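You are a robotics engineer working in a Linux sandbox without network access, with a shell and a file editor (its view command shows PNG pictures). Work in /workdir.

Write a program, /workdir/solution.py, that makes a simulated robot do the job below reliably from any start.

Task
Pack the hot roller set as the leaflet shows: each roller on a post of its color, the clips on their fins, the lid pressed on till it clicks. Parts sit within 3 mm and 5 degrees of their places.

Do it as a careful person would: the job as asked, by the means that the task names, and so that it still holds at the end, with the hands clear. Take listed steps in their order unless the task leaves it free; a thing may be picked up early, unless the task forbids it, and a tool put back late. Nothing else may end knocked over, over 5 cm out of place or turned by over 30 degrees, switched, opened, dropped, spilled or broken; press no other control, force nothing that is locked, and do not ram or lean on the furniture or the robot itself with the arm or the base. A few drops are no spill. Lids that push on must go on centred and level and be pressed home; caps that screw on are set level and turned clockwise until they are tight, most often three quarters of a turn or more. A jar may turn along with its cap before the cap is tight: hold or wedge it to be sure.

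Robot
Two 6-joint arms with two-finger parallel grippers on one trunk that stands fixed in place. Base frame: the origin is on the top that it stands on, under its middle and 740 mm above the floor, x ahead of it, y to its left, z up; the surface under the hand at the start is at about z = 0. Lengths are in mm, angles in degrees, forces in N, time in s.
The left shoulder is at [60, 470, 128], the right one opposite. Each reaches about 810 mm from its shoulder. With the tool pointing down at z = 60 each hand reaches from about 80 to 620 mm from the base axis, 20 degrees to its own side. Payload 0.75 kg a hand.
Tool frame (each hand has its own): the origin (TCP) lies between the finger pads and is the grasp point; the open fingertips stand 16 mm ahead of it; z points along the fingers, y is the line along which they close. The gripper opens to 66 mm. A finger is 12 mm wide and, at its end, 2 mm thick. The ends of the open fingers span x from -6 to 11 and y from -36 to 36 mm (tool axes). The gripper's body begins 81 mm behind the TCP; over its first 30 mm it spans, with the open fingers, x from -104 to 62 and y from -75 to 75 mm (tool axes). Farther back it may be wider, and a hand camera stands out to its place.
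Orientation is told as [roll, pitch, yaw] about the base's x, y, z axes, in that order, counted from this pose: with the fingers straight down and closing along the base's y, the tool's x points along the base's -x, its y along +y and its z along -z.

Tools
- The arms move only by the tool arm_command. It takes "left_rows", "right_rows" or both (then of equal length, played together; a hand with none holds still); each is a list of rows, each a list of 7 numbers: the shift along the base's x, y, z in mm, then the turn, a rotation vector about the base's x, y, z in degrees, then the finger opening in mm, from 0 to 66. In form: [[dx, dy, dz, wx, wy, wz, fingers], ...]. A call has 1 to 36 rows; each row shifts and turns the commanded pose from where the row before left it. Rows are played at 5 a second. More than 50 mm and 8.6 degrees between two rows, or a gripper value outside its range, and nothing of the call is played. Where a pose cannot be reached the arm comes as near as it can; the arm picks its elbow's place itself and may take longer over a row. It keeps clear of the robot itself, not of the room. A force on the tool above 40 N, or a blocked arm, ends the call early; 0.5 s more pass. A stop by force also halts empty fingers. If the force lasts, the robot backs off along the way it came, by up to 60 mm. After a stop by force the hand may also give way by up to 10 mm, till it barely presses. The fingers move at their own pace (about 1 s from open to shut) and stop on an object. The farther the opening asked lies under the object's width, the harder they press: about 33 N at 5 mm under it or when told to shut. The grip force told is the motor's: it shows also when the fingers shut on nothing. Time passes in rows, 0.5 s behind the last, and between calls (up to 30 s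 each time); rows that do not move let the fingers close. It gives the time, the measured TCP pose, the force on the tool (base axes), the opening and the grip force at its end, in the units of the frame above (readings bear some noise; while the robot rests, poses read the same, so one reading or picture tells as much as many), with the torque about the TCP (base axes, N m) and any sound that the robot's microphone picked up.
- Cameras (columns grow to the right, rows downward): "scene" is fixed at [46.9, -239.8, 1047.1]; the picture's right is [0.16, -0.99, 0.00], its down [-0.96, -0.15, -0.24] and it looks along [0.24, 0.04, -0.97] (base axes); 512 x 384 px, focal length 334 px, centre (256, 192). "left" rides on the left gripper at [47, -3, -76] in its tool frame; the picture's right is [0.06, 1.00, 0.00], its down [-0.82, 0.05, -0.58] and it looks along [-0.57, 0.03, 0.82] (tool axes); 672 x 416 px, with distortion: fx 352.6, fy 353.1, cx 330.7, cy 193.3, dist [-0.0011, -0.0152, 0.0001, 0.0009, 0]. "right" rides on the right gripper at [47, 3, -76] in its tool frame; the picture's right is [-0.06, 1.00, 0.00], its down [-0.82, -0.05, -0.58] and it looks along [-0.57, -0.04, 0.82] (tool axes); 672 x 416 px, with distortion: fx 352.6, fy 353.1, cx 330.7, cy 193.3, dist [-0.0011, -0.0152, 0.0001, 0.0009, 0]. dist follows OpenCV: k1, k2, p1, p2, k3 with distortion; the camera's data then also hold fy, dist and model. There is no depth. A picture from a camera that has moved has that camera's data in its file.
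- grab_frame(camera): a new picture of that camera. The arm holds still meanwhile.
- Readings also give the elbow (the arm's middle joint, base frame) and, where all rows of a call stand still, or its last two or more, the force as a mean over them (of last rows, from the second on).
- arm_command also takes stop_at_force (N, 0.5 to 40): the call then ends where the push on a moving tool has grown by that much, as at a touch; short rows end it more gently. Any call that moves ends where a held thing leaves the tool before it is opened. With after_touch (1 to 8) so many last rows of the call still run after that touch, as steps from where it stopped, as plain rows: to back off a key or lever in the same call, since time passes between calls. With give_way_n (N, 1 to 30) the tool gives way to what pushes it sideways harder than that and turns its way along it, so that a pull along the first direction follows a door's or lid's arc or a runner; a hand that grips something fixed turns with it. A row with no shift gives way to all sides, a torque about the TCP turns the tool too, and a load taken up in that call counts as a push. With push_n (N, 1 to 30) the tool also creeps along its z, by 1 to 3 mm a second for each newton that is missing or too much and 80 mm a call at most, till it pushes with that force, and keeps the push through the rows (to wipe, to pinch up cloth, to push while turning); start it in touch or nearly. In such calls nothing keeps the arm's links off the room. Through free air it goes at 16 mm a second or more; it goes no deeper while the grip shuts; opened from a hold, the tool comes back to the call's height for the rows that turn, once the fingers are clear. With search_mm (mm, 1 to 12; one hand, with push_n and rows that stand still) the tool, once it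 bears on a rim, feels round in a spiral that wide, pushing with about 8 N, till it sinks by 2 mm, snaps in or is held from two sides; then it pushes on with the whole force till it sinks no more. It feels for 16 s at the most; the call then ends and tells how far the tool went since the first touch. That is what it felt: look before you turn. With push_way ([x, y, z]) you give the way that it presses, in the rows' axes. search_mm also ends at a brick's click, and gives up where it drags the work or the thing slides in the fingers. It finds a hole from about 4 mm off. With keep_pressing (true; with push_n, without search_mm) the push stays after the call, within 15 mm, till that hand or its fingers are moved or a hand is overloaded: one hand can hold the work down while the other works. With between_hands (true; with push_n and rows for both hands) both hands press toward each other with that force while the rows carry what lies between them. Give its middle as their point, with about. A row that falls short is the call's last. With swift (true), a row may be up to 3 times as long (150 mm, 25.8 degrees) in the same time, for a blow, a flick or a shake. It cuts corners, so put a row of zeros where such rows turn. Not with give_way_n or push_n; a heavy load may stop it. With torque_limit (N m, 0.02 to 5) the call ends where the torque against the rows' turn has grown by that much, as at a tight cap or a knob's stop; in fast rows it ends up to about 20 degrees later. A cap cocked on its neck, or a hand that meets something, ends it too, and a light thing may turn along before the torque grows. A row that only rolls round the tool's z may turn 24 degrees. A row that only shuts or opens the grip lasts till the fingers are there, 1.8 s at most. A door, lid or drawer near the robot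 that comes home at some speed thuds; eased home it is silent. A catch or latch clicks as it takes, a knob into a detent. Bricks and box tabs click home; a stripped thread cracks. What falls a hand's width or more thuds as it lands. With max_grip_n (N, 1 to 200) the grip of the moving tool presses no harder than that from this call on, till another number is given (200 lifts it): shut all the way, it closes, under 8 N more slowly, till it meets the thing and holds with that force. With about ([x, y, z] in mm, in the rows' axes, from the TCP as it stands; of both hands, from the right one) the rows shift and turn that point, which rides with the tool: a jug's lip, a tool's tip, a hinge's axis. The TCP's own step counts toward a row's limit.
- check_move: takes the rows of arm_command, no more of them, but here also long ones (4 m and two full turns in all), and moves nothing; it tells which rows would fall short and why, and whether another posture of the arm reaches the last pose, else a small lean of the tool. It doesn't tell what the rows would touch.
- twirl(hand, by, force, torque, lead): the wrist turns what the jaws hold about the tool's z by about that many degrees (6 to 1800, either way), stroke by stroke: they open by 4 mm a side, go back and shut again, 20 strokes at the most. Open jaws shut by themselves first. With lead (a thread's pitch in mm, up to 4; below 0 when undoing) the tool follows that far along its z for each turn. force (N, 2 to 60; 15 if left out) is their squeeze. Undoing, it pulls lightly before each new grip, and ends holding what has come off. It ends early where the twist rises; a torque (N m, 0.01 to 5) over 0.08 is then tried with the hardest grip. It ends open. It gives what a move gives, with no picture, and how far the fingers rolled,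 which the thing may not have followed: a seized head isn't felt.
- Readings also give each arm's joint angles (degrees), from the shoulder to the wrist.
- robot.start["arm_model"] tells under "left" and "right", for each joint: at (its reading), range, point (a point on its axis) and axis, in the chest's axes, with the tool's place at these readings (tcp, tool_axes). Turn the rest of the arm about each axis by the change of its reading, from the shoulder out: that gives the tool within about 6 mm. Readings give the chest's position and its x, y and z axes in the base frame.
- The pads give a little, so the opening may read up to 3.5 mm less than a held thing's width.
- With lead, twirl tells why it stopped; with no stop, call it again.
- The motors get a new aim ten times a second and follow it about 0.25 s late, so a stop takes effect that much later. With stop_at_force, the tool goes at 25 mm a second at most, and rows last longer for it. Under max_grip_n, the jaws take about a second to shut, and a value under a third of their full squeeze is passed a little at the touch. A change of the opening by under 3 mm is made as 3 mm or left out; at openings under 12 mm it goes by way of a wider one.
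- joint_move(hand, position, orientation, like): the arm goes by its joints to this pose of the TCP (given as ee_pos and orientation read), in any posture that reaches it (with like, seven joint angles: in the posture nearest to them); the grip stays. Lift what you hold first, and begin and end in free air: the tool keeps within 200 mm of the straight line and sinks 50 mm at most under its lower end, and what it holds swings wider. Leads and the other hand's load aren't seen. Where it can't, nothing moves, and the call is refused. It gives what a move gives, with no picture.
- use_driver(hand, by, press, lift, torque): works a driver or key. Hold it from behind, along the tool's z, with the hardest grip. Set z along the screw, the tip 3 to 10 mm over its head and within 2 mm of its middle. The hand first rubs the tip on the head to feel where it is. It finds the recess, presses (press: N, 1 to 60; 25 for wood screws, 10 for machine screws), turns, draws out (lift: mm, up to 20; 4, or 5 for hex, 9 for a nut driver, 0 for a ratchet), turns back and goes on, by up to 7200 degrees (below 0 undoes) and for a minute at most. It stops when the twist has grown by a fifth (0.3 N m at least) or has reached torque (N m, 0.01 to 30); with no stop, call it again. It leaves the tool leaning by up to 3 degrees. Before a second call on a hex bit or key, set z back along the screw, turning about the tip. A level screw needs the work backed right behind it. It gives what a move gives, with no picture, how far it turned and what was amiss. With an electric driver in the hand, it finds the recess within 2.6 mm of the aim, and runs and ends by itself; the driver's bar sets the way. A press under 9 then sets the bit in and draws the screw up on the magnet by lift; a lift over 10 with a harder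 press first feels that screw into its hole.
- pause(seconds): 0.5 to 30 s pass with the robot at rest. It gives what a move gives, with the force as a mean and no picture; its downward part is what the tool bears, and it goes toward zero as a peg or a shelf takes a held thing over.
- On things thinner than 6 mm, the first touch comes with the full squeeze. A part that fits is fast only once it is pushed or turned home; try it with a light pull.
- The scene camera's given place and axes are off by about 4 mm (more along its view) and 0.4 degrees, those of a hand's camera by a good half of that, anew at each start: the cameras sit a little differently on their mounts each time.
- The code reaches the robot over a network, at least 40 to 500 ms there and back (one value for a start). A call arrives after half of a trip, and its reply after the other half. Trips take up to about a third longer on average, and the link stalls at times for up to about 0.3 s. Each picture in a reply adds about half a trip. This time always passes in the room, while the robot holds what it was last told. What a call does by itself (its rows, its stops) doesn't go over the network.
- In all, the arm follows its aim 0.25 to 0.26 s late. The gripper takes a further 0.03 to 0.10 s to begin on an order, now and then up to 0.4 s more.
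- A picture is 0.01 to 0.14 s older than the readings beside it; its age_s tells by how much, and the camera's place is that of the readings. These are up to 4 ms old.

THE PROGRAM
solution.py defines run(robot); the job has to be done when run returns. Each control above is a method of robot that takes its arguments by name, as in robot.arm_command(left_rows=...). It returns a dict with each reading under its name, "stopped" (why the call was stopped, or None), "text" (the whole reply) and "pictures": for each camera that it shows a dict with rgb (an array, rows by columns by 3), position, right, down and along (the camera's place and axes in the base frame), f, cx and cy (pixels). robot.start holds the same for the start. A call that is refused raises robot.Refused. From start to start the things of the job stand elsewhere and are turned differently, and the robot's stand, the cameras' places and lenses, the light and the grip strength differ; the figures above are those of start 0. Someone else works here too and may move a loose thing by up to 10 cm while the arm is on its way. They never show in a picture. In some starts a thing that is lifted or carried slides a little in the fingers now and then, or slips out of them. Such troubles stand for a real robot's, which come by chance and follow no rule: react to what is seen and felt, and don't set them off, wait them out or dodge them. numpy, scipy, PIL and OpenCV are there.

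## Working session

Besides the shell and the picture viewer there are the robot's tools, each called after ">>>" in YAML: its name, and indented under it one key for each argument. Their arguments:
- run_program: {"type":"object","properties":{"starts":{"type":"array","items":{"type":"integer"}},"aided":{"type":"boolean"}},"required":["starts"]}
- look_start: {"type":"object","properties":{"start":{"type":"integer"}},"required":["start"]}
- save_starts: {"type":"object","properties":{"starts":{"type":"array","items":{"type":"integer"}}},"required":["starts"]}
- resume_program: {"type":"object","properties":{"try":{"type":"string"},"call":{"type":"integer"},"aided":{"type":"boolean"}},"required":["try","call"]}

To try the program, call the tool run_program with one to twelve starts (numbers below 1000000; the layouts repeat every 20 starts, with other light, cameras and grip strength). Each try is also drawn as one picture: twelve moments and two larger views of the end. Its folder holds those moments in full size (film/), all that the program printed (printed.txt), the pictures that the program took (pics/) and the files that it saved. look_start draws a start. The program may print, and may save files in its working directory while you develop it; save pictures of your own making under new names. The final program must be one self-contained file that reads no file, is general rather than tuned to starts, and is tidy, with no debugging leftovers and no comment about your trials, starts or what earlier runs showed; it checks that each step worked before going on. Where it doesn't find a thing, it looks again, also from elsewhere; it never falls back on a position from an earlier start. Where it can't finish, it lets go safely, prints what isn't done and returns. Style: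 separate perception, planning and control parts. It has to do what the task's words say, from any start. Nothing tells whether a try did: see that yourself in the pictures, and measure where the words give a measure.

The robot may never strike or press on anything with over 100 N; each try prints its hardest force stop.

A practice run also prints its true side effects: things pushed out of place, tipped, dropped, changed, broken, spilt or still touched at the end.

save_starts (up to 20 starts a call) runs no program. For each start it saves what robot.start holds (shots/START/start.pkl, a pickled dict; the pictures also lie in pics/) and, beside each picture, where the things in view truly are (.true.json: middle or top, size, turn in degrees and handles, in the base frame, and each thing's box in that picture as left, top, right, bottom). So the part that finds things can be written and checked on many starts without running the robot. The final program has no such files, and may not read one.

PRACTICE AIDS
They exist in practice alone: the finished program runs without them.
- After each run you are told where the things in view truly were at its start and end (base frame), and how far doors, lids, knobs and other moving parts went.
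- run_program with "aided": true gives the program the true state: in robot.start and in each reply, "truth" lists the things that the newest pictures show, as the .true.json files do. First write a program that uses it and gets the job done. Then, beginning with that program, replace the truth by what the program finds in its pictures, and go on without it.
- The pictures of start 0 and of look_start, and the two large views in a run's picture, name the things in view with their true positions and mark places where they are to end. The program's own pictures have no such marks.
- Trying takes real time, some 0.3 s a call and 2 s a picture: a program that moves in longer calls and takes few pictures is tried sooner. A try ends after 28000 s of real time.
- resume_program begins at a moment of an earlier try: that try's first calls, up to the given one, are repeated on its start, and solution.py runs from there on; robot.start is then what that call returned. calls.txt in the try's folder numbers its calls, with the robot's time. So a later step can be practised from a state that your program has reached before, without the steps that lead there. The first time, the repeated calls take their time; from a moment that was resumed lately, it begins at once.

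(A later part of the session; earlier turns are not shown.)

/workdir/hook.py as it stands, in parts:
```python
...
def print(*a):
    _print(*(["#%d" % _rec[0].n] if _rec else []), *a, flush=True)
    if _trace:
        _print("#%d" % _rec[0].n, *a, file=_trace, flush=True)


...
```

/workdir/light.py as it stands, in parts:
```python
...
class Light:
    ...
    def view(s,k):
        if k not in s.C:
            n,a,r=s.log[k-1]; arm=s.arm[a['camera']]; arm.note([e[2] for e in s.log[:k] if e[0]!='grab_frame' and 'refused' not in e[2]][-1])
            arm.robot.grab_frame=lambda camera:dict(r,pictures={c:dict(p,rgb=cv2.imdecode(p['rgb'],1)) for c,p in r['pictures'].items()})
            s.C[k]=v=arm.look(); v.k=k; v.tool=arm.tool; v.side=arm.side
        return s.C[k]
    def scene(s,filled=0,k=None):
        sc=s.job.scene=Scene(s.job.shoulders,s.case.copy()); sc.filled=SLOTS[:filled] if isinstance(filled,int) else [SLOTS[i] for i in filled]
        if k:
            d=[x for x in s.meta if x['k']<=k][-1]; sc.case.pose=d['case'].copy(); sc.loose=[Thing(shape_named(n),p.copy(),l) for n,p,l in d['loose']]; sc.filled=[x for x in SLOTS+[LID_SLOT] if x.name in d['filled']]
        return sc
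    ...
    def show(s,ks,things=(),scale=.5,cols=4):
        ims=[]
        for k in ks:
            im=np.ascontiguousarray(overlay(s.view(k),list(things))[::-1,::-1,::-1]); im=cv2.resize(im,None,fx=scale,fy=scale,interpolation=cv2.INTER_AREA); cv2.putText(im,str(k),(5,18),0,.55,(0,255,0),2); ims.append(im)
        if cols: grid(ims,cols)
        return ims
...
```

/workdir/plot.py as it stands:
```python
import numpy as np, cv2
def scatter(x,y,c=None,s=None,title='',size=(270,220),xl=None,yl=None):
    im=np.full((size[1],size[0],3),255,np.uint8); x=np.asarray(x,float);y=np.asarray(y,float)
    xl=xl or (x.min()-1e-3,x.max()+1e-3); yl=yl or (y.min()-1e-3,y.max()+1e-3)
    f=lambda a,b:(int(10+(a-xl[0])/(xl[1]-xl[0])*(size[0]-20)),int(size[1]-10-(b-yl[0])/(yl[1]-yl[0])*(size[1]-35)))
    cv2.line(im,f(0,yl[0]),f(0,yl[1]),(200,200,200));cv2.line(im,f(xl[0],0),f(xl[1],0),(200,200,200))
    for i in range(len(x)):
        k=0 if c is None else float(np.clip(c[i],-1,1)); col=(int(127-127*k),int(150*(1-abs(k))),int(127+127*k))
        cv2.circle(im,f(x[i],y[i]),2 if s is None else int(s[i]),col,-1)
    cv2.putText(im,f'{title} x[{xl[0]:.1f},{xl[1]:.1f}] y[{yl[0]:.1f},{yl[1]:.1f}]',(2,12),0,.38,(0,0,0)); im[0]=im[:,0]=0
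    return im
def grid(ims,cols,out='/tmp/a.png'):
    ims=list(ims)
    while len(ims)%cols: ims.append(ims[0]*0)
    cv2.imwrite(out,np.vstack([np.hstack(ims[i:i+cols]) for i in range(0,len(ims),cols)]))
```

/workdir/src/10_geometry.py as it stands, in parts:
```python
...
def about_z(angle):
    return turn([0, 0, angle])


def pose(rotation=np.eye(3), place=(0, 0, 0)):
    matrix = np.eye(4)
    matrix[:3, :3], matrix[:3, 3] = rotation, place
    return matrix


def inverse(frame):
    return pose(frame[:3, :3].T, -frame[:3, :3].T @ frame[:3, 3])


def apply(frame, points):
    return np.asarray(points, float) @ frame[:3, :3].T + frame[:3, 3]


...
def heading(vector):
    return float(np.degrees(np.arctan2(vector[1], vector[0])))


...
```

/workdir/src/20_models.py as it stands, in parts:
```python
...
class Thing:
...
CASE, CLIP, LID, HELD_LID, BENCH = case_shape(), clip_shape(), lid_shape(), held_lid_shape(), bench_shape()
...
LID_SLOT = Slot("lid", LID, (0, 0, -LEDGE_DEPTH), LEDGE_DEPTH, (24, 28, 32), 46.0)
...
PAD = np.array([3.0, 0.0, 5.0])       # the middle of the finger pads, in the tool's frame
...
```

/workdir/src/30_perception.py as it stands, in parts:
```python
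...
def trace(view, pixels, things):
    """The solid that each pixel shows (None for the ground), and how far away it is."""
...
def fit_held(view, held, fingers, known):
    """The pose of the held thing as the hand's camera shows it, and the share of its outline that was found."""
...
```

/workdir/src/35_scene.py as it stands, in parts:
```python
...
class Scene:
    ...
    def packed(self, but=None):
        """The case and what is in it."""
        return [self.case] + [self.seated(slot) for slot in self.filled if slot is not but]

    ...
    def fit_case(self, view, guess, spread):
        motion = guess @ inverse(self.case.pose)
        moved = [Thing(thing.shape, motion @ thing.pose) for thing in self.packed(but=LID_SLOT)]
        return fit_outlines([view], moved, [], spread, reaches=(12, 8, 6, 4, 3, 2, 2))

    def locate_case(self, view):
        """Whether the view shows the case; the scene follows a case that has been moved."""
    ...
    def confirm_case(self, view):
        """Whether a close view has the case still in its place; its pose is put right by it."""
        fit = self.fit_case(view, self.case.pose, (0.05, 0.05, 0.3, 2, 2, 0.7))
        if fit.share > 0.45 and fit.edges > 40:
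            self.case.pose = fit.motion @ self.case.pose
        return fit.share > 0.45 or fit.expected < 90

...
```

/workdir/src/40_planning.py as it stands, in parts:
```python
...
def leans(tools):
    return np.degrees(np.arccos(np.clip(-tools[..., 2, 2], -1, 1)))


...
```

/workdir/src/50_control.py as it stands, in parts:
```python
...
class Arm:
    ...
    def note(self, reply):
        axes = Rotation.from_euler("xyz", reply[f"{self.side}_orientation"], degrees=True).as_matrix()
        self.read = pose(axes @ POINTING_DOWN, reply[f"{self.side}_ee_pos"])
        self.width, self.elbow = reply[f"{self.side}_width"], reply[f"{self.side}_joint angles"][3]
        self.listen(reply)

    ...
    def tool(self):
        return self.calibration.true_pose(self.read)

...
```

```bash
cd /workdir && cat > /tmp/t8.py <<'E'
exec(open('/workdir/light.py').read())
import re
for run in sys.argv[1:]:
    tr=open(f'/workdir/runs/{run}/trace.txt').read()
    seats=re.findall(r'(\d+)-(\d+) seat\((\w+) lid \[(.*?)\]\)(.*)',tr)
    l=Light(run); print(run)
    for a,b,h,g,rest in seats:
        a=int(a);b=int(b); arm=l.arm[h]
        for k in range(a-1,b+1):
            n,args,r=l.log[k-1]
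            if n=='grab_frame': print(k,'look'); continue
            m=[x for x in l.meta if x['k']>=k] ; m=m[0] if m else l.meta[-1]
            ld=m['loads'][h] or [x for x in l.meta if x['loads'][h]][-1]['loads'][h]
            arm.note(r); lid=inverse(m['case'])@arm.tool@ld[1]
            tl=inverse(m['case'])@arm.tool
            rv=Rotation.from_matrix(lid[:3,:3]).as_rotvec(degrees=True)
            if abs(rv[2])>90: rv=Rotation.from_matrix(lid[:3,:3]@about_z(180)).as_rotvec(degrees=True)
            print(k,len(args[h+'_rows']),'F',args.get('stop_at_force'),'lid',(lid[:3,3]-LID_SLOT.place).round(1),'rot',rv.round(1),'pad',apply(tl,PAD).round(1),'lean',round(float(leans(arm.tool)),1),'f',r[h+'_ft_force'],r.get('heard') or '',(r['stopped'] or '')[:18])
E
python3 /tmp/t8.py 021_start229 019_start178 022_start232 021_start222; grep -n "LID_SLOT =" -B12 -A3 src/*.py | cut -d- -f3-
```

```text
021_start229
363 look
364 8 F None lid [ 2.9 -1.2 96. ] rot [-0.  -0.4  0.1] pad [  2.2  -4.4 185.5] lean 44.5 f [-2.8, 4.2, -5.4]  
365 2 F None lid [ 1.9 -0.4 88.9] rot [ 0.1 -0.3  0.3] pad [  1.3  -3.7 178.5] lean 44.4 f [4.9, -5.7, -1.4]  
366 14 F 9 lid [-1.8 -0.3 33.6] rot [-0.1  0.  -0.1] pad [ -2.   -3.3 123.1] lean 44.6 f [-0.1, -0.6, -1.9]  
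367 look
368 4 F 9 lid [-1.6 -1.8 21.2] rot [ 0.  -0.1 -0. ] pad [ -1.8  -5.4 111.1] lean 44.6 f [3.7, -5.3, -2.3]  
369 3 F 9 lid [ 0.7  0.7 14.5] rot [-0.1 -0.   0.1] pad [  0.7  -2.7 104.4] lean 44.7 f [-0.7, 0.4, -3.8]  
370 18 F 24 lid [ 5.3 -5.   3.4] rot [-3.1 -0.4  1.1] pad [ 4.7 -3.4 93.4] lean 47.7 f [-3.3, 2.1, -0.1]  stopped in row 15 
371 17 F 28 lid [ 6.5 -7.6  2.9] rot [-4.2 -0.5  1.3] pad [ 5.8 -4.1 92.8] lean 48.8 f [-1.8, 2.2, 2.4]  stopped in row 9 (
372 19 F 32 lid [  7.  -10.1   2.4] rot [-5.3 -0.6  1.6] pad [ 6.  -4.7 92.2] lean 50.0 f [-2.7, 3.6, 1.7]  stopped in row 14 
373 3 F None lid [ 4.3 -7.3  8.8] rot [-4.2  0.2  1.7] pad [ 4.7 -3.7 98.6] lean 48.9 f [-0.6, -0.5, -5.1]  
374 6 F None lid [ 2.  -1.2 92.5] rot [-0.4 -0.6 -0. ] pad [  1.   -4.2 182.4] lean 45.0 f [3.4, -5.2, -2.4]  
375 15 F 9 lid [ 0.1  0.4 27.4] rot [ 0.3  0.1 -0.5] pad [  0.3  -3.6 117.3] lean 44.4 f [0.7, -1.7, -2.4]  
376 look
377 5 F 9 lid [ 1.3  2.1 16. ] rot [0.6 0.4 0.5] pad [  1.6  -3.3 105.6] lean 48.6 f [3.9, -5.6, -3.7]  
378 2 F 9 lid [-0.   0.4 15.4] rot [ 0. -0. -0.] pad [ -0.4  -4.  105.1] lean 49.2 f [4.1, -4.3, -2.9]  
379 18 F 24 lid [ 1.9 -5.5 -0.8] rot [-3.  -0.7  0.1] pad [ 0.4 -4.8 88.9] lean 52.2 f [-3.1, 1.3, 1.4]  stopped in row 14 
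380 16 F 28 lid [ 2.5 -7.2 -0.9] rot [-3.7 -0.9  0.2] pad [ 0.7 -5.3 88.8] lean 52.9 f [-2.1, 0.9, 0.8]  stopped in row 10 
381 18 F 32 lid [ 3.1 -9.8 -1.3] rot [-4.6 -1.1  0.4] pad [ 1.  -6.4 88.3] lean 53.8 f [-2.4, 3.6, 1.9]  stopped in row 12 
382 3 F None lid [ 0.2 -7.1  8.6] rot [-3.3 -0.2  0. ] pad [-0.5 -5.8 98.3] lean 52.6 f [0.2, -0.4, -5.1]  
383 6 F None lid [ 1.1 -0.1 88.9] rot [-0.2 -0.4 -0.1] pad [  0.   -4.1 178.5] lean 49.4 f [1.6, -0.9, -1.4]  
384 14 F 9 lid [ 4.9  0.2 33.3] rot [ 0.  -0.3  0.3] pad [  4.   -4.1 123. ] lean 49.2 f [0.8, -0.4, -2.6]  
385 look
386 5 F 9 lid [ 1.1  0.1 22.6] rot [ 0.1 -0.  -0.1] pad [  0.8  -5.  110.7] lean 51.9 f [3.5, -5.1, -2.2]  
387 4 F 9 lid [ 0.7 -0.4 16.4] rot [-0.3 -0.2 -0.2] pad [  0.1  -4.8 104.6] lean 52.3 f [0.7, -0.5, -1.1]  
388 3 F 9 lid [ 2.   0.5 11.8] rot [0.1 0.1 0.3] pad [  1.9  -4.6 100. ] lean 52.0 f [-2.5, 3.6, -3.5]  
389 18 F 24 lid [ 6.2 -6.1  2.9] rot [-3.5  0.3  1.2] pad [ 6.4 -5.2 91.2] lean 55.5 f [-2.1, 2.7, 3.5]  stopped in row 14 
390 17 F 28 lid [ 7.  -8.1  2.5] rot [-4.3  0.1  1.5] pad [ 6.9 -5.9 90.8] lean 56.3 f [-3.1, 4.0, 2.7]  stopped in row 13 
391 18 F 32 lid [  8.5 -11.8   0.7] rot [-5.3 -0.5  1.9] pad [ 7.5 -7.8 89. ] lean 57.4 f [-2.3, 1.7, 3.9]  stopped in row 17 
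392 3 F None lid [ 6.2 -9.3  8.6] rot [-4.2 -0.   1.4] pad [ 5.9 -7.2 96.9] lean 56.2 f [0.8, -0.3, -5.3]  
393 6 F None lid [ 3.4 -0.6 84.3] rot [ 0.1 -0.1  0.2] pad [  3.   -5.7 172.4] lean 52.0 f [1.9, -2.3, -1.8]  
394 13 F 9 lid [-5.   1.8 29.2] rot [ 0.4  0.2 -0.1] pad [ -4.9  -3.9 117.3] lean 51.6 f [1.3, -0.7, -1.1]  
395 look
396 4 F 9 lid [-0.5 -6.6 20.8] rot [-2.5 -0.2  0.5] pad [ -1.   -7.4 109.1] lean 54.5 f [-0.6, 0.3, -1.3]  
397 4 F 9 lid [ 0.4 -8.2 13.1] rot [-2.7 -0.1  0.7] pad [ -0.   -8.6 101.4] lean 54.7 f [1.3, -0.8, -0.9]  
398 2 F 9 lid [ 1.4 -6.7 11. ] rot [-2.3 -0.3  0.7] pad [ 0.6 -7.8 99.3] lean 54.3 f [1.0, -0.5, -1.0]  
399 1 F 9 lid [ 0.5 -6.2 10.2] rot [-2.2 -0.4  0.3] pad [-0.4 -7.6 98.5] lean 54.2 f [2.6, -1.2, -2.9]  
400 18 F 24 lid [  3.  -10.   -3.2] rot [-4.7 -0.9  0.9] pad [ 1.4 -7.1 85.1] lean 56.8 f [0.2, -1.3, -0.2] snap stopped in row 14 
019_start178
401 look
402 8 F None lid [-1.3 -2.6 97.9] rot [ 0.2  0.2 -0.1] pad [ -0.6  -6.1 188.2] lean 39.1 f [-2.5, 4.2, -4.3]  
403 2 F None lid [ 1.8  2.1 86.1] rot [ 0.3 -0.  -0. ] pad [  2.2  -1.6 176.4] lean 39.1 f [3.5, -5.7, -2.0]  
404 13 F 9 lid [-0.1  0.8 32.8] rot [-0.5  0.1  0.2] pad [  0.5  -1.4 123.2] lean 39.9 f [0.1, -0.1, -2.3]  
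405 look
406 4 F 9 lid [-1.   1.9 20. ] rot [0.5 0.2 0.1] pad [ -0.3  -2.1 110.3] lean 39.0 f [2.3, -3.0, -3.0]  
407 3 F 9 lid [-0.1 -0.5 19.7] rot [-0.3 -0.1 -0.2] pad [  0.1  -3.4 110.1] lean 39.7 f [0.3, 0.2, -2.0]  
408 19 F 24 lid [ 6.3 -6.   3.7] rot [-3.  -0.6  1.5] pad [ 5.6 -4.  94.1] lean 42.5 f [-0.8, 1.9, 3.3]  stopped in row 13 
409 17 F 28 lid [ 7.3 -8.5  2.4] rot [-4.  -0.6  1.8] pad [ 6.7 -4.9 92.7] lean 43.5 f [-1.3, 1.5, 3.7]  stopped in row 10 
410 18 F 32 lid [  8.1 -12.1   1.3] rot [-5.2 -0.9  2.2] pad [ 6.8 -6.5 91.6] lean 44.7 f [-0.7, 3.2, 3.7]  stopped in row 14 
411 3 F None lid [ 4.1 -9.1  9.5] rot [-4.   0.1  1.7] pad [ 4.7 -5.4 99.9] lean 43.5 f [-0.5, -0.3, -5.5]  
412 5 F None lid [ 4.2 -0.7 91.6] rot [-0.1 -0.5  0.6] pad [  3.9  -3.8 182. ] lean 39.5 f [2.5, -2.1, -2.7]  
413 14 F 9 lid [-0.6 -0.1 26.5] rot [ 0.2 -0.1 -0. ] pad [ -0.3  -3.6 116.8] lean 39.3 f [-0.2, 0.4, -2.7]  
414 look
415 4 F 9 lid [-2.1 -0.5 17.8] rot [ 0.3  0.3 -0.1] pad [ -1.3  -5.8 106.1] lean 42.5 f [4.4, -4.3, -2.8]  
416 2 F 9 lid [-0.8 -0.2 17.6] rot [-0.   0.3 -0. ] pad [ -0.1  -4.9 106. ] lean 42.8 f [2.7, -4.1, -2.4]  
417 19 F 24 lid [ 5.8 -5.9  3.3] rot [-3.3 -0.8  1.6] pad [ 4.8 -5.1 91.8] lean 46.1 f [-1.4, 2.2, 4.8]  stopped in row 14 
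418 17 F 28 lid [ 6.  -8.2  2.7] rot [-4.2 -0.7  1.7] pad [ 5.2 -5.9 91.1] lean 47.0 f [-0.6, 2.9, 4.3]  stopped in row 10 
419 18 F 32 lid [  6.6 -10.7   2.2] rot [-5.1 -0.8  1.8] pad [ 5.6 -6.9 90.6] lean 47.9 f [-1.3, 2.7, 3.5]  stopped in row 12 
420 3 F None lid [ 2.1 -7.   7.2] rot [-3.6  0.1  1.5] pad [ 2.6 -5.7 95.7] lean 46.4 f [0.0, -1.7, -5.1]  
421 6 F None lid [ 1.7 -1.1 85.1] rot [0.  0.  0.4] pad [  2.1  -5.9 173.5] lean 42.7 f [1.0, -1.7, -1.2]  
422 13 F 9 lid [ 3.1 -0.  33.7] rot [-0.3 -0.2 -0. ] pad [  3.   -4.2 122.1] lean 43.1 f [-0.5, 0.4, -1.5]  
423 look
424 5 F 9 lid [ 2.  -0.8 22.4] rot [-0.  -0.1 -0.2] pad [  2.1  -6.5 109.3] lean 44.6 f [-0.3, -0.3, -2.0]  
425 4 F 9 lid [ 1.7 -0.2 14.9] rot [-0.   0.3 -0.1] pad [  2.4  -5.9 101.7] lean 44.6 f [-0.3, 0.6, -1.5]  
426 18 F 24 lid [ 5.4 -5.5  3. ] rot [-2.8 -0.2  1.2] pad [ 5.4 -6.6 90.1] lean 47.4 f [-1.2, 2.0, 3.9]  stopped in row 12 
427 17 F 28 lid [ 5.9 -7.8  2.5] rot [-4.  -0.3  1.6] pad [ 5.7 -7.  89.5] lean 48.6 f [-1.2, 0.8, 3.6]  stopped in row 9 (
428 18 F 32 lid [  6.8 -10.8   1.8] rot [-4.9 -0.5  1.7] pad [ 6.2 -8.4 88.8] lean 49.5 f [-2.7, 2.0, 3.4]  stopped in row 14 
429 3 F None lid [ 3.2 -9.   7.4] rot [-3.6  0.3  1.5] pad [ 4.  -8.8 94.4] lean 48.2 f [-0.6, -2.3, -6.1]  
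430 6 F None lid [ 1.7  0.2 89.3] rot [-0.1  0.   0.3] pad [  2.   -5.4 176.2] lean 44.7 f [1.6, -3.1, -2.2]  
431 14 F 9 lid [-2.6 -0.4 31.9] rot [-0.2 -0.3 -0.1] pad [ -2.9  -5.8 118.8] lean 44.8 f [0.4, 0.9, -2.0]  
432 look
433 5 F 9 lid [-2.1 -5.5 21.9] rot [-2.5 -0.2 -0.6] pad [ -2.2  -7.  108.9] lean 47.2 f [0.7, 0.1, -1.0]  
434 4 F 9 lid [-0.7 -4.9 14.4] rot [-2.3 -0.3 -0.5] pad [ -0.9  -6.7 101.5] lean 47.0 f [0.5, -1.4, -2.1]  
435 19 F 24 lid [ 2.  -9.4 -2.3] rot [-4.3 -0.7  0.3] pad [ 1.  -8.1 84.7] lean 48.9 f [-0.6, -1.1, -2.4] snap stopped in row 13 
022_start232
336 look
337 8 F None lid [-3.8  2.3 96.5] rot [ 0.7  0.2 -0.4] pad [ -3.6  -3.2 186.1] lean 42.7 f [-5.3, 6.6, -5.9]  
338 2 F None lid [ 3.2 -1.9 88. ] rot [-0.1 -0.3  0.2] pad [  2.7  -5.9 177.8] lean 43.5 f [5.3, -6.5, -1.3]  
339 14 F 9 lid [-1.5  0.3 29.3] rot [-0.3  0.1 -0.2] pad [ -1.5  -3.3 119.1] lean 43.7 f [4.5, -4.9, -2.3]  
340 look
341 3 F 9 lid [ 2.6  5.9 33.3] rot [-1.  -0.4  0.2] pad [  1.9   3.4 123.1] lean 44.4 f [4.5, -6.0, -2.0]  
342 5 F 9 lid [ 0.5  3.6 24.9] rot [-1.5 -0.6  0.3] pad [ -0.6   2.  114.7] lean 44.9 f [0.5, -1.3, -2.6]  
343 3 F 9 lid [-1.   3.3 19.1] rot [-1.3  0.1  0.1] pad [ -0.9   1.4 108.9] lean 44.7 f [-1.6, 2.7, -2.7]  
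344 2 F 9 lid [ 0.8  4.4 16.7] rot [-0.9 -0.1  0.3] pad [  0.7   1.8 106.5] lean 44.3 f [-2.1, 3.9, -3.2]  
345 17 F 24 lid [1.9 0.5 5.1] rot [-2.8 -0.6  0.2] pad [ 0.7  1.1 94.9] lean 46.3 f [-3.4, 5.8, 1.6] snap stopped in row 12 
021_start222
462 look
463 6 F None lid [-0.4 -1.  99.9] rot [ 0.4  0.2 -0.2] pad [ -1.   -2.1 189.4] lean 21.0 f [-3.5, 3.7, -6.3]  
464 2 F None lid [-0.3  2.3 85.1] rot [ 0.3 -0.   0. ] pad [ -1.2   1.5 174.5] lean 21.1 f [3.7, -3.8, -2.1]  
465 13 F 9 lid [-1.1  0.3 28.8] rot [ 0.   0.2 -0.1] pad [ -1.7  -0.1 118.2] lean 21.4 f [0.2, -1.4, -1.8]  
466 look
467 3 F 9 lid [ 0.2  1.  25.4] rot [0.4 0.1 0.3] pad [ -0.5  -0.1 114.8] lean 21.0 f [-0.8, 0.8, -1.6]  
468 4 F 9 lid [ 1.4  1.3 16.6] rot [ 0.7 -0.3  0. ] pad [  0.   -0.4 106. ] lean 20.6 f [0.5, -0.2, -1.5]  
469 3 F 9 lid [ 1.6  2.1 12.3] rot [ 0.8 -0.   0.2] pad [  0.6   0.4 101.7] lean 20.6 f [-0.1, -0.7, -1.5]  
470 17 F 24 lid [ 4.  -3.3 -0.3] rot [-1.2 -1.4  0.3] pad [ 0.8 -1.8 89.1] lean 22.6 f [0.3, -3.0, -5.8] snap stopped in row 11 
    name: str
    shape: Shape
    place: tuple
    entry: float                      # how far above its place that thing meets its post, fin or edge
    forces: tuple                     # the pushes that seat it
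    lean: float = 36.0                # the most that a hand may lean while it does so


SLOTS = [Slot(f"{colour} roller {k + 1}", ROLLERS[colour], (x, y, 0), POST_HEIGHT, (10, 16, 22))
         for colour, x in POST_ROWS.items() for k, y in enumerate(POST_COLUMNS)]
SLOTS += [Slot(f"clip {k + 1}", CLIP, (x * FIN_PITCH, FIN_LINE, 0), FIN_HEIGHT, (19, 25, 29))
          for k, x in enumerate((0, 1, -1))]


FULL_OPENING = 66.0
PAD = np.array([3.0, 0.0, 5.0])       # the middle of the finger pads, in the tool's frame
```

```bash
cd /workdir && grep -n "LID_SLOT =" src/*.py; sed -n '/    def locate_case/,/    def verdict/p' src/35_scene.py; sed -n '/^def fit_held/,/^def [a-z_]*(/p' src/30_perception.py;  sed -n '/^def sight_case/,/^def [a-z_]*(/p' src/30_perception.py; sed -n '/^def case_shape/,/^def [a-z_]*(/p' src/20_models.py; grep -n "^def \|^class " src/30_perception.py
```

```text
src/20_models.py:205:LID_SLOT = Slot("lid", LID, (0, 0, -LEDGE_DEPTH), LEDGE_DEPTH, (24, 28, 32), 46.0)
    def locate_case(self, view):
        """Whether the view shows the case; the scene follows a case that has been moved."""
        def guesses():
            yield self.case.pose
            yield align_colours(view, self.packed(but=LID_SLOT)) @ self.case.pose
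            yield search_case(view)[0]

        for guess in guesses():
            if guess is not None:
                guess = levelled(guess, BOARD_TOP + DECK_HEIGHT)
                fit = self.fit_case(view, guess, (0.1, 0.1, 1.5, 4, 4, 0.7))
                if fit.share > 0.55 and fit.edges > 130:
                    self.case.pose = fit.motion @ guess
                    return True
        return False

    def confirm_case(self, view):
        """Whether a close view has the case still in its place; its pose is put right by it."""
        fit = self.fit_case(view, self.case.pose, (0.05, 0.05, 0.3, 2, 2, 0.7))
        if fit.share > 0.45 and fit.edges > 40:
            self.case.pose = fit.motion @ self.case.pose
        return fit.share > 0.45 or fit.expected < 90

    def verdict(self, slot, view):
def fit_held(view, held, fingers, known):
    """The pose of the held thing as the hand's camera shows it, and the share of its outline that was found."""
    view, axes = view.unmasked(), fingers.pose[:3, :3]

    def fitted(start, others, spread=(0.5, 3, 1, 3, 1, 3)):
        fit = fit_outlines([view], [start], others + [fingers], spread, axes, (10, 8, 6, 4, 3, 2))
        return Thing(start.shape, fit.motion @ start.pose), fit

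    if held.shape is LID:
        slides = product(range(-20, 21, 4), (-6, 0, 6), (-3, 0, 3, 6))
        tries = (fitted(slid(Thing(HELD_LID, held.pose), fingers, *slide), []) for slide in slides)
        thing, fit = fitted(max(tries, key=lambda each: each[1].edges)[0], [])
    else:
        stayed = fitted(held, known, (0.3, 0.2, 0.5, 1, 1, 1))
        moved = fitted(slid(held, fingers, *slide_to_colour(view, held, fingers, known)), known)
        rise = np.clip((moved[0].middle - stayed[0].middle)[2], 0, 5)       # things seldom slide upward
        thing, fit = moved if moved[1].edges > (1.12 + 0.1 * rise) * stayed[1].edges else stayed
    return thing.pose, fit.share


class Calibration:
    """Turns an arm's readings into its true pose: joint offsets, sag, and how the camera sits."""

    SPREAD = np.array([2.0] * 6 + [0.5] * 2 + [0.25] * 3 + [1.7] * 3)

    def __init__(self, kinematics):
        self.kinematics, self.values = kinematics, np.zeros(len(self.SPREAD))

    def offsets(self, joints, values):
        upper, fore = np.sin(np.radians([joints[1], joints[1] + joints[2]]))
        return values[:6] + [0, values[6] * (upper + 0.45 * fore), values[7] * fore, 0, 0, 0]

    def true_pose(self, read):
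        joints = self.kinematics.joints(read)
        return self.kinematics.forward(joints + self.offsets(joints, self.values))

    def read_pose(self, true):
        joints = self.kinematics.joints(true)
        return self.kinematics.forward(joints - self.offsets(joints - self.values[:6], self.values))

    def camera(self, joints, mount, values=None):
        values = self.values if values is None else values
        tool = self.kinematics.forward(joints + self.offsets(joints, values))
        return tool @ mount @ pose(turn(values[8:11]), values[11:])


@dataclass
class Sighting:
    """The case as one hand's camera saw it."""
    calibration: Calibration
    joints: np.ndarray
    mount: np.ndarray
    case: np.ndarray            # in the camera's frame
    weight: np.ndarray          # turns an error of that pose into standard deviations


def sighting(calibration, joints, mount, view, case, fit):
def sight_case(view, expected):
    """The case as this one view has it, however far off the camera's pose may be, and its fit."""
    starts = [start for start in (search_case(view)[0], expected) if start is not None]
    guesses = [Thing(CASE, align_colours(view, [Thing(CASE, start)], 70) @ start) for start in starts]
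    return best_outlined([view], guesses, [], (4, 4, 4, 20, 20, 20))


def triangulate(views, maps, k, pixel):
def case_shape():
    solids = [Solid("dark", prism(rectangle(165, 215, rounding=12.7), -DECK_HEIGHT, -LEDGE_DEPTH)),
              Solid("white", prism(rectangle(155, 205, rounding=11.3), -LEDGE_DEPTH, 0))]
    for colour, x in POST_ROWS.items():
        for y in POST_COLUMNS:
            solids.append(Solid(colour, prism(circle(ROLLER_RADIUS[colour] + 1.6, x, y), 0, 0.2)))
            solids.append(Solid("steel", prism(circle(POST_RADIUS[colour], x, y, 16), 0, POST_HEIGHT - 4),
                                prism(circle(POST_RADIUS[colour] - 1.5, x, y, 16), POST_HEIGHT)))
    for k in (-1, 0, 1):
        solids.append(Solid("dark", prism(rectangle(37.3, 5.1, k * FIN_PITCH, FIN_LINE), 0, FIN_HEIGHT)))
    for k in (-1.5, -0.5, 0.5, 1.5):
        solids.append(Solid("dark", prism(rectangle(6.5, 21.5, k * FIN_PITCH, FIN_LINE), 0, BLOCK_HEIGHT)))
    return Shape("case", "white", solids)


def roller_shape(colour):
16:def contrast(inside, outside):
36:class View:
106:def trace(view, pixels, things):
119:def first_met(view, pixel, things):
125:def outline(view, thing, spacing=3.0):
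150:def find_edges(view, things, others, reach):
182:class Fit:
193:def fit_outlines(views, things, others, spread, axes=np.eye(3), reaches=(8, 6, 4, 3, 2, 2)):
223:def search_case(view):
247:def white_balance(view, case):
254:def search_lid(view, in_bounds):
279:def align_colours(view, things, reach=45):
294:def paint(view, things, look=None):
307:def grown(mask, by):
311:def evidence(view, colour, known):
320:def support(views, votes, thing):
332:def lay_on_blob(view, votes, thing, reach):
345:def rest_on_blob(views, votes, k, pixel, shape, rest, period, ground):
359:def under_cap(view, pixel, shape, ground):
365:def settle(views, thing, others):
373:def explain_resting(views, votes, k, pixel, shape, others, ground):
392:def agreement(views, thing, others):
397:def sight_case(view, expected):
404:def triangulate(views, maps, k, pixel):
410:def tilts(shape):
417:def climb(thing, score):
425:def best_outlined(views, guesses, others, spread, reaches=(10, 8, 6, 4, 3, 2, 2)):
432:def explain_leaning(views, votes, k, pixel, shape, others):
453:def darkness(view, known):
463:def search_handle(views, near, known):
483:def explain_lid(views, handle, others):
495:def cap_evidence(views, roller, others):
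510:def largest_blob(views, votes, in_bounds):
525:def find_parts(views, shape, known, ground, in_bounds):
551:def slid(held, fingers, angle, ahead=0.0, along=0.0):
557:def slide_to_colour(view, held, fingers, known):
571:def fit_held(view, held, fingers, known):
591:class Calibration:
618:class Sighting:
627:def sighting(calibration, joints, mount, view, case, fit):
635:def calibrate(sightings, case):
```

```bash
cd /workdir && cat > /tmp/t9.py <<'E'
exec(open('/workdir/light.py').read())
ims=[]
for run,ks in (('021_start229',(363,367)),('019_start178',(401,405))):
    l=Light(run)
    for k in ks:
        m=[x for x in l.meta if x['k']>k][0]; v=l.view(k); sc=l.scene(12); sc.case.pose=m['case']
        lid=Thing(HELD_LID,v.tool@m['loads']['left'][1])
        ims+=l.show([k],sc.packed()+[lid],1,0)
        print(run,k,m['case'][:3,3].round(1),round(heading(m['case'][:3,0]),2),m['loads']['left'][1][:3,3].round(1))
grid(ims,2)
E
python3 /tmp/t9.py; grep -n "def grid" -A6 dev.py
```

```text
021_start229 363 [361.  -78.2  51. ] -0.03 [73.3  0.9 72.1]
021_start229 367 [361.3 -75.1  51.7] 0.01 [73.9  1.4 71.8]
019_start178 401 [363.3 -29.7  51.2] 0.66 [67.4 -0.7 78.7]
019_start178 405 [363.2 -25.3  51.5] 0.89 [67.7 -0.6 78.5]
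```

```bash
cd /workdir && grep -n "grid" dev.py replay.py plot.py | head -5; ls -t /tmp/*.png | head -3
```

```text
plot.py:12:def grid(ims,cols,out='/tmp/a.png'):
/tmp/a.png
/tmp/m269.png
/tmp/m263.png
```

View /tmp/a.png

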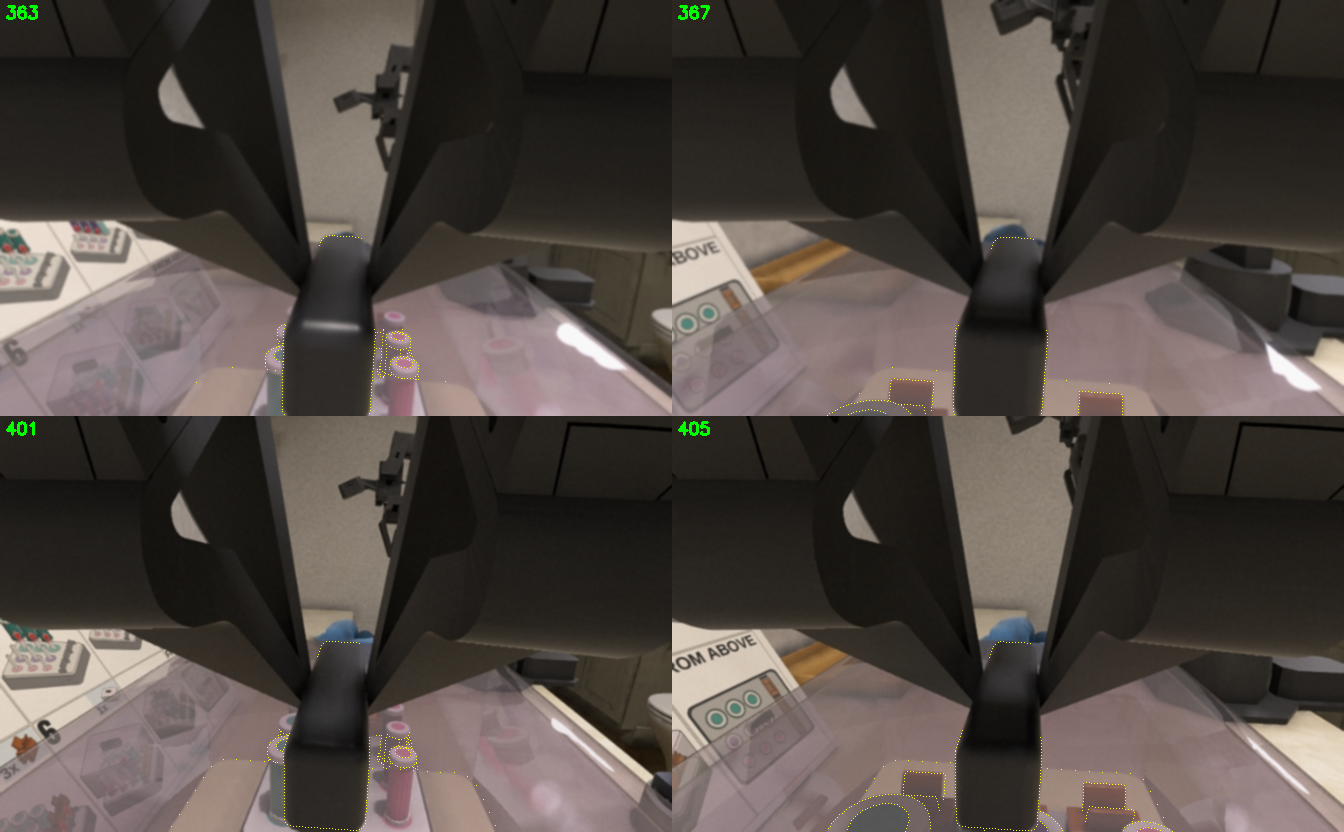

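```bash
cd /workdir && sed -n '/    def fit_case/,/    def locate_case/p' src/35_scene.py; sed -n '/^def fit_outlines/,/^def search_case/p' src/30_perception.py; cat > /tmp/t10.py <<'E'
exec(open('/workdir/light.py').read())
import re
d=sys.argv[1]; run=os.path.basename(d)
if not os.path.exists(d+'/trace.txt'): sys.exit()
tr=open(d+'/trace.txt').read()
seats=re.findall(r'(\d+)-(\d+) seat\((\w+) lid \[(.*?)\]\)(.*)',tr)
if not seats: sys.exit()
l=Light(run)
a,b,h,g,rest=seats[-1]; a=int(a);b=int(b); arm=l.arm[h]
looks=l.looks(a+1,b); k1=l.looks(0,a)[-1]; k2=looks[0]
m=[x for x in l.meta if x['k']==k1][0]
sc=l.scene(12); sc.case.pose=m['case'].copy(); c0=m['case'].copy(); first=l.case
def look(k,load):
    arm.load=Thing(LID,load.copy()); l.C.pop(k,None); v=l.view(k)
    seen,share=fit_held(v,arm.carried,arm.fingers,sc.packed()); arm.load.pose=inverse(arm.tool)@seen
    return v,arm.load.pose.copy()
v1,p1=look(k1,m['loads'][h][1]); sc.locate_case(v1); c1=sc.case.pose.copy()
v2,p2=look(k2,p1); f=sc.fit_case(v2,c1,(0.05,0.05,0.3,2,2,0.7)); sc.confirm_case(v2); c2=sc.case.pose.copy()
t=arm.tool
def df(a,b): return ' '.join('%5.1f'%x for x in (a-b)[:3,3])
print(run[:3],run[-3:],'lean %2d'%round(float(leans(t))),'tries',len(looks),'| cal',df(first,c0),'| hover',df(c1,c0),'| close',df(c2,c0),'e %3d/%3d'%(f.edges,f.expected),'| lid',df(t@p2,t@p1))
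E
ls -d runs/019_* runs/020_* runs/021_* runs/022_* | xargs -P 6 -n 1 python3 /tmp/t10.py 2>&1 | sort -k4 -n
```

```text
    def fit_case(self, view, guess, spread):
        motion = guess @ inverse(self.case.pose)
        moved = [Thing(thing.shape, motion @ thing.pose) for thing in self.packed(but=LID_SLOT)]
        return fit_outlines([view], moved, [], spread, reaches=(12, 8, 6, 4, 3, 2, 2))

    def locate_case(self, view):
def fit_outlines(views, things, others, spread, axes=np.eye(3), reaches=(8, 6, 4, 3, 2, 2)):
    """Move the things, as one body, till their outlines lie on the pictures' edges.

    spread tells how far they may be turned about and shifted along the axes.
    """
    pivot, step = things[0].middle, np.zeros(6)
    both = np.kron(np.eye(2), axes)
    prior = both @ np.diag(1 / np.array(spread, float) ** 2) @ both.T
    for reach in reaches:
        moved = [Thing(thing.shape, nudged(thing.pose, step, pivot)) for thing in things]
        slopes, offsets = [], []
        for view in views:
            points, normals, found = find_edges(view, moved, others, reach)
            pixels, centre = view.project(points), moved[0].middle
            slopes.append(np.column_stack(
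                [((view.project(apply(nudged(np.eye(4), small, centre), points)) - pixels) * normals).sum(1) / 0.01
                 for small in 0.01 * np.eye(6)]))
            offsets.append(found)
        slopes, offsets = np.vstack(slopes), np.concatenate(offsets)
        expected, slopes, offsets = len(offsets), slopes[~np.isnan(offsets)], offsets[~np.isnan(offsets)]
        change, scale = np.zeros(6), max(reach / 4, 0.6)
        for width in (2 * scale, scale, scale):
            weights = 0.5 / (1 + ((offsets - slopes @ change) / width) ** 2) / max(scale, 1)
            information = slopes.T @ (slopes * weights[:, None])
            change = np.linalg.solve(information + prior, slopes.T @ (weights * offsets) - prior @ step)
        step = step + change
    edges = int((abs(offsets - slopes @ change) < 1.2).sum())
    return Fit(nudged(np.eye(4), step, pivot), edges, expected, information)


def search_case(view):
020 188 lean 11 tries 1 | cal  -0.2  -0.0  -0.4 | hover  -0.2  -0.2  -0.6 | close   0.9   0.6  -0.4 e 340/489 | lid   0.6   0.9   1.3
021 228 lean 12 tries 1 | cal  -0.9   0.4  -0.2 | hover   0.0  -0.1  -0.5 | close   0.7   0.3   0.0 e 358/475 | lid   0.5  -0.2   0.6
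022 234 lean 17 tries 1 | cal  -0.3   0.3  -0.1 | hover  -0.3   0.1  -0.5 | close  -0.2   0.5  -0.2 e 305/406 | lid   0.2  -0.2  -0.0
019 171 lean 19 tries 1 | cal  -0.2  -0.6  -0.3 | hover  -0.1  -1.2  -0.5 | close   0.9  -0.2  -0.8 e 319/413 | lid   0.3  -0.7  -0.2
020 194 lean 20 tries 1 | cal  -0.1   0.1   0.5 | hover   0.0  -0.1  -0.3 | close   0.1   1.2   0.9 e 283/410 | lid  -0.6  -2.5  -2.3
019 162 lean 21 tries 1 | cal  -0.2  -0.1  -0.0 | hover  -0.5  -0.9   0.4 | close  -0.1   0.6  -0.4 e 316/424 | lid   0.9  -2.1   1.0
021 222 lean 21 tries 1 | cal  -0.1  -0.7  -0.3 | hover  -0.5  -0.3  -0.0 | close   0.1   0.8   0.3 e 286/424 | lid   0.0  -0.7  -0.1
021 231 lean 21 tries 1 | cal  -0.5  -0.7  -0.1 | hover  -0.3  -0.9  -0.5 | close   0.0   0.4  -0.1 e 274/388 | lid   0.1  -1.0  -0.3
022 244 lean 21 tries 1 | cal  -0.2  -0.6  -0.3 | hover  -0.2  -0.1  -0.3 | close   0.1   0.7  -0.0 e 289/403 | lid  -0.0  -4.5  -0.3
019 177 lean 22 tries 1 | cal  -0.7  -0.7   0.5 | hover   0.1  -0.8  -0.5 | close   0.2   0.5   0.8 e 318/436 | lid   0.5  -0.5   0.0
020 182 lean 22 tries 1 | cal  -0.1  -0.4  -0.3 | hover  -0.0  -0.7  -0.3 | close   1.3   1.7   0.3 e 310/437 | lid   0.3  -1.1  -0.2
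020 191 lean 22 tries 1 | cal  -0.1  -0.4   0.1 | hover   0.3  -0.7  -0.3 | close   0.4   1.3   0.5 e 291/436 | lid   0.1  -1.3   0.4
021 230 lean 25 tries 1 | cal   0.4  -1.1  -0.2 | hover  -0.4  -1.4  -1.0 | close   0.2   0.6   0.4 e 243/348 | lid   0.4  -0.6  -0.0
019 170 lean 26 tries 1 | cal   0.5  -1.2  -0.2 | hover  -0.7  -2.1  -0.6 | close   0.3   0.3   0.6 e 309/405 | lid   0.7  -1.2   0.3
022 233 lean 26 tries 1 | cal  -0.0  -0.7   0.1 | hover  -0.1  -1.6   0.0 | close  -0.6   0.8   0.4 e 238/341 | lid  -0.0  -0.8  -0.2
022 236 lean 29 tries 1 | cal  -0.5  -1.5   0.5 | hover  -0.5  -2.4   0.4 | close  -0.1   0.0  -0.2 e 234/351 | lid   0.7   0.2   0.1
020 193 lean 30 tries 1 | cal  -0.6  -0.4  -0.5 | hover  -0.0  -1.0  -0.5 | close  -0.7   2.2   0.3 e 264/360 | lid   0.1   0.2   0.2
020 199 lean 30 tries 1 | cal  -0.6  -0.2  -0.4 | hover  -0.6  -0.4  -0.9 | close   0.6   2.5  -0.6 e 269/333 | lid   0.8  -0.1  -0.1
022 239 lean 30 tries 1 | cal  -0.0  -1.0   0.7 | hover   0.4  -1.5  -0.1 | close   0.8   0.5   0.2 e 263/349 | lid   0.4   0.2   0.0
020 185 lean 31 tries 1 | cal  -0.1  -0.1  -0.3 | hover  -0.0   0.1  -1.4 | close   0.7   1.3  -0.5 e 218/283 | lid   0.6   0.0  -0.0
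020 196 lean 31 tries 1 | cal  -0.3  -1.6   0.8 | hover  -0.4  -2.9   0.4 | close  -0.5  -0.2   0.6 e 295/347 | lid   0.7   1.6   0.4
021 225 lean 31 tries 1 | cal  -0.2  -0.5   0.5 | hover  -0.1  -0.3  -0.3 | close   0.7   2.2   1.4 e 250/345 | lid   0.7   0.1  -0.0
019 175 lean 34 tries 1 | cal  -0.7  -1.0  -0.4 | hover  -0.4  -2.6  -0.7 | close   0.0   1.1  -1.0 e 212/257 | lid   1.0  -0.5  -0.2
019 161 lean 35 tries 1 | cal   0.1  -1.5  -0.2 | hover  -0.7  -3.3  -0.9 | close   0.7   0.5  -0.6 e 194/262 | lid   1.1   0.2   0.0
020 181 lean 35 tries 2 | cal   0.1  -0.6   0.0 | hover  -0.6  -1.5  -0.8 | close   0.7   1.0  -0.1 e 254/352 | lid  -0.1   0.7   0.6
020 183 lean 35 tries 1 | cal   0.4  -0.7  -0.1 | hover  -0.1  -2.2  -0.7 | close   0.1   0.6  -0.3 e 212/274 | lid   0.5  -0.2  -0.1
020 186 lean 35 tries 1 | cal   0.9  -1.0  -0.2 | hover   1.0  -0.4  -1.0 | close  -0.5   2.0  -0.1 e 235/267 | lid   0.4   0.2   0.0
021 220 lean 35 tries 1 | cal  -0.2  -0.8  -0.2 | hover  -0.1  -1.8  -0.4 | close  -0.1   1.6   0.5 e 237/314 | lid   0.5   0.2   0.1
021 221 lean 35 tries 1 | cal   0.3  -0.3   0.2 | hover  -0.1  -1.8  -0.6 | close   0.9   1.9   0.3 e 193/273 | lid   0.8   0.2  -0.0
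021 223 lean 35 tries 1 | cal   0.5  -0.2  -0.4 | hover  -0.3  -2.7  -0.6 | close   0.7   1.1  -0.3 e 206/268 | lid   0.1   0.2   0.1
022 235 lean 35 tries 1 | cal  -0.6  -1.3  -0.0 | hover  -0.7  -2.7  -0.6 | close   0.2   0.4  -0.1 e 208/274 | lid   0.1   0.5   0.4
022 255 lean 35 tries 1 | cal   0.2   0.4  -0.4 | hover  -0.2  -1.6  -1.0 | close   0.8   2.9   0.3 e 214/321 | lid   0.9   0.1  -0.2
021 226 lean 39 tries 1 | cal  -0.4  -0.4   0.6 | hover  -0.1  -2.1  -0.3 | close  -0.5   1.5   0.6 e 146/210 | lid   0.2   0.3   0.2
019 178 lean 40 tries 4 | cal   0.1  -0.3  -0.6 | hover  -0.2  -2.2  -0.7 | close  -0.3   2.3  -0.5 e 148/178 | lid   0.1   0.3  -0.0
019 180 lean 40 tries 2 | cal  -0.1  -0.9   0.3 | hover  -0.3  -2.1   0.7 | close   0.1   0.9  -0.1 e 155/174 | lid   0.1   0.7   0.5
020 187 lean 40 tries 1 | cal   0.5  -0.9   0.1 | hover  -0.1  -2.9  -0.3 | close  -0.9   0.7   0.1 e 169/187 | lid   0.5   0.6   0.4
021 227 lean 40 tries 1 | cal   0.2   0.2  -0.2 | hover  -0.3  -1.5  -0.5 | close  -0.9   1.9  -0.2 e 175/219 | lid   0.4   0.1  -0.1
022 238 lean 40 tries 1 | cal   0.3   0.5  -0.8 | hover   0.5  -0.8  -1.2 | close   0.4   1.9  -1.1 e 141/156 | lid  -0.2   0.7   0.1
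022 258 lean 40 tries 1 | cal   0.0   0.2  -0.8 | hover   0.0  -1.1  -0.7 | close  -0.6   3.0   0.1 e 139/197 | lid   0.5   0.1  -0.0
019 172 lean 43 tries 1 | cal   0.1  -0.6   0.1 | hover  -0.3  -2.3  -0.4 | close  -0.8   1.6  -0.0 e 145/173 | lid   0.8  -0.0   0.0
022 232 lean 44 tries 1 | cal   0.1  -0.8   0.1 | hover  -0.4  -3.6  -0.5 | close   0.3   2.2   0.5 e 124/170 | lid  -0.4   2.0  -5.1
022 252 lean 44 tries 1 | cal   0.8  -0.2   0.3 | hover  -0.9  -2.7  -0.3 | close   0.3   1.1  -0.8 e 107/149 | lid   0.2  -4.3   1.5
019 169 lean 45 tries 1 | cal   0.2  -0.5   0.4 | hover   0.7  -2.0  -0.4 | close   0.4   0.9   0.3 e 112/142 | lid  -0.2   0.4   0.2
021 229 lean 45 tries 4 | cal  -0.1  -0.8  -0.0 | hover   0.1  -0.6  -0.7 | close   0.4   2.4   0.0 e  89/ 98 | lid   0.4   0.6  -0.3
```

```bash
cd /workdir && python3 - <<'E'
import json,glob
f=glob.glob('shots/209/pics/*scene*.true.json')[0]
d=json.load(open(f))
for t in (d if isinstance(d,list) else d.get('things',d)):
    s=json.dumps(t)
    if 'lid' in s or 'case' in s: print(s[:600])
E
sed -n '80,120p' hook.py; grep -n "choose(lid)" runs/021_start229/trace.txt runs/019_start178/trace.txt runs/020_start181/trace.txt runs/022_start258/trace.txt | cut -c1-150; grep -n "^SIGHT\|^CLOSE_SIGHT\|^CAMERA" src/*.py; sed -n '/    def spots_for/,/^$/p' src/35_scene.py
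```

```text
{"name": "roller case lid", "centre": [381.0, 209.0, 59.0], "size": [213.0, 163.0, 102.0], "yaw": -81.0, "tilt": 0, "foot_top_z": [8.0, 110.0], "box": [75, 225, 196, 351]}
    if _trace:
        _print("#%d" % _rec[0].n, *a, file=_trace, flush=True)


def run(robot):
    global _meta, _trace
    _meta, _trace = open("meta.pkl", "wb"), open("trace.txt", "w")
    for name in "survey calibrate choose inspect pick insert seat check set_down find_fallen update refind_case".split():
        _traced(Job, name)
    rec = Recorder(robot)
    _rec.append(rec)
    try:
        DEV(rec) if "DEV" in globals() else _run(rec)
    except Exception:
        print(traceback.format_exc()[-700:])
    finally:
        print("t", rec.t, "cpu", round(time.process_time()))
runs/021_start229/trace.txt:101:350-350 choose(lid) <l10 lid[383,211,60]t1 lean 45>45 w15 SLOT>
runs/019_start178/trace.txt:108:355-355 choose(lid) <l6 lid[361,206,60]t1 lean 40>40 w15 SLOT>
runs/019_start178/trace.txt:118:372-372 choose(lid) <l6 lid[321,232,60]t0 lean 40>40 w15 SLOT>
runs/019_start178/trace.txt:128:389-389 choose(lid) <l6 lid[323,233,60]t0 lean 40>40 w15 SLOT>
runs/020_start181/trace.txt:117:358-358 choose(lid) <l6 lid[377,234,60]t1 lean 35>35 w15 SLOT>
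runs/022_start258/trace.txt:132:410-410 choose(lid) <l6 lid[362,206,60]t1 lean 40>40 w15 SLOT>
src/20_models.py:209:CAMERA = np.array([47.0, 0.0, -76.0])
src/20_models.py:210:SIGHT = unit([-0.38, 0.0, 0.92])      # the camera's line of sight just clear of the fingertips
src/20_models.py:211:CLOSE_SIGHT = unit([-0.3, 0.0, 0.95])  # and the one nearest to the tool's axis that is still well in the picture
    def spots_for(self, shape):
        """All the places where such a thing may be set down."""
        return self.spots((-50, 0, 40), (265, 285, -285)) if shape is LID else self.shared_spots() + self.spare_spots()
```

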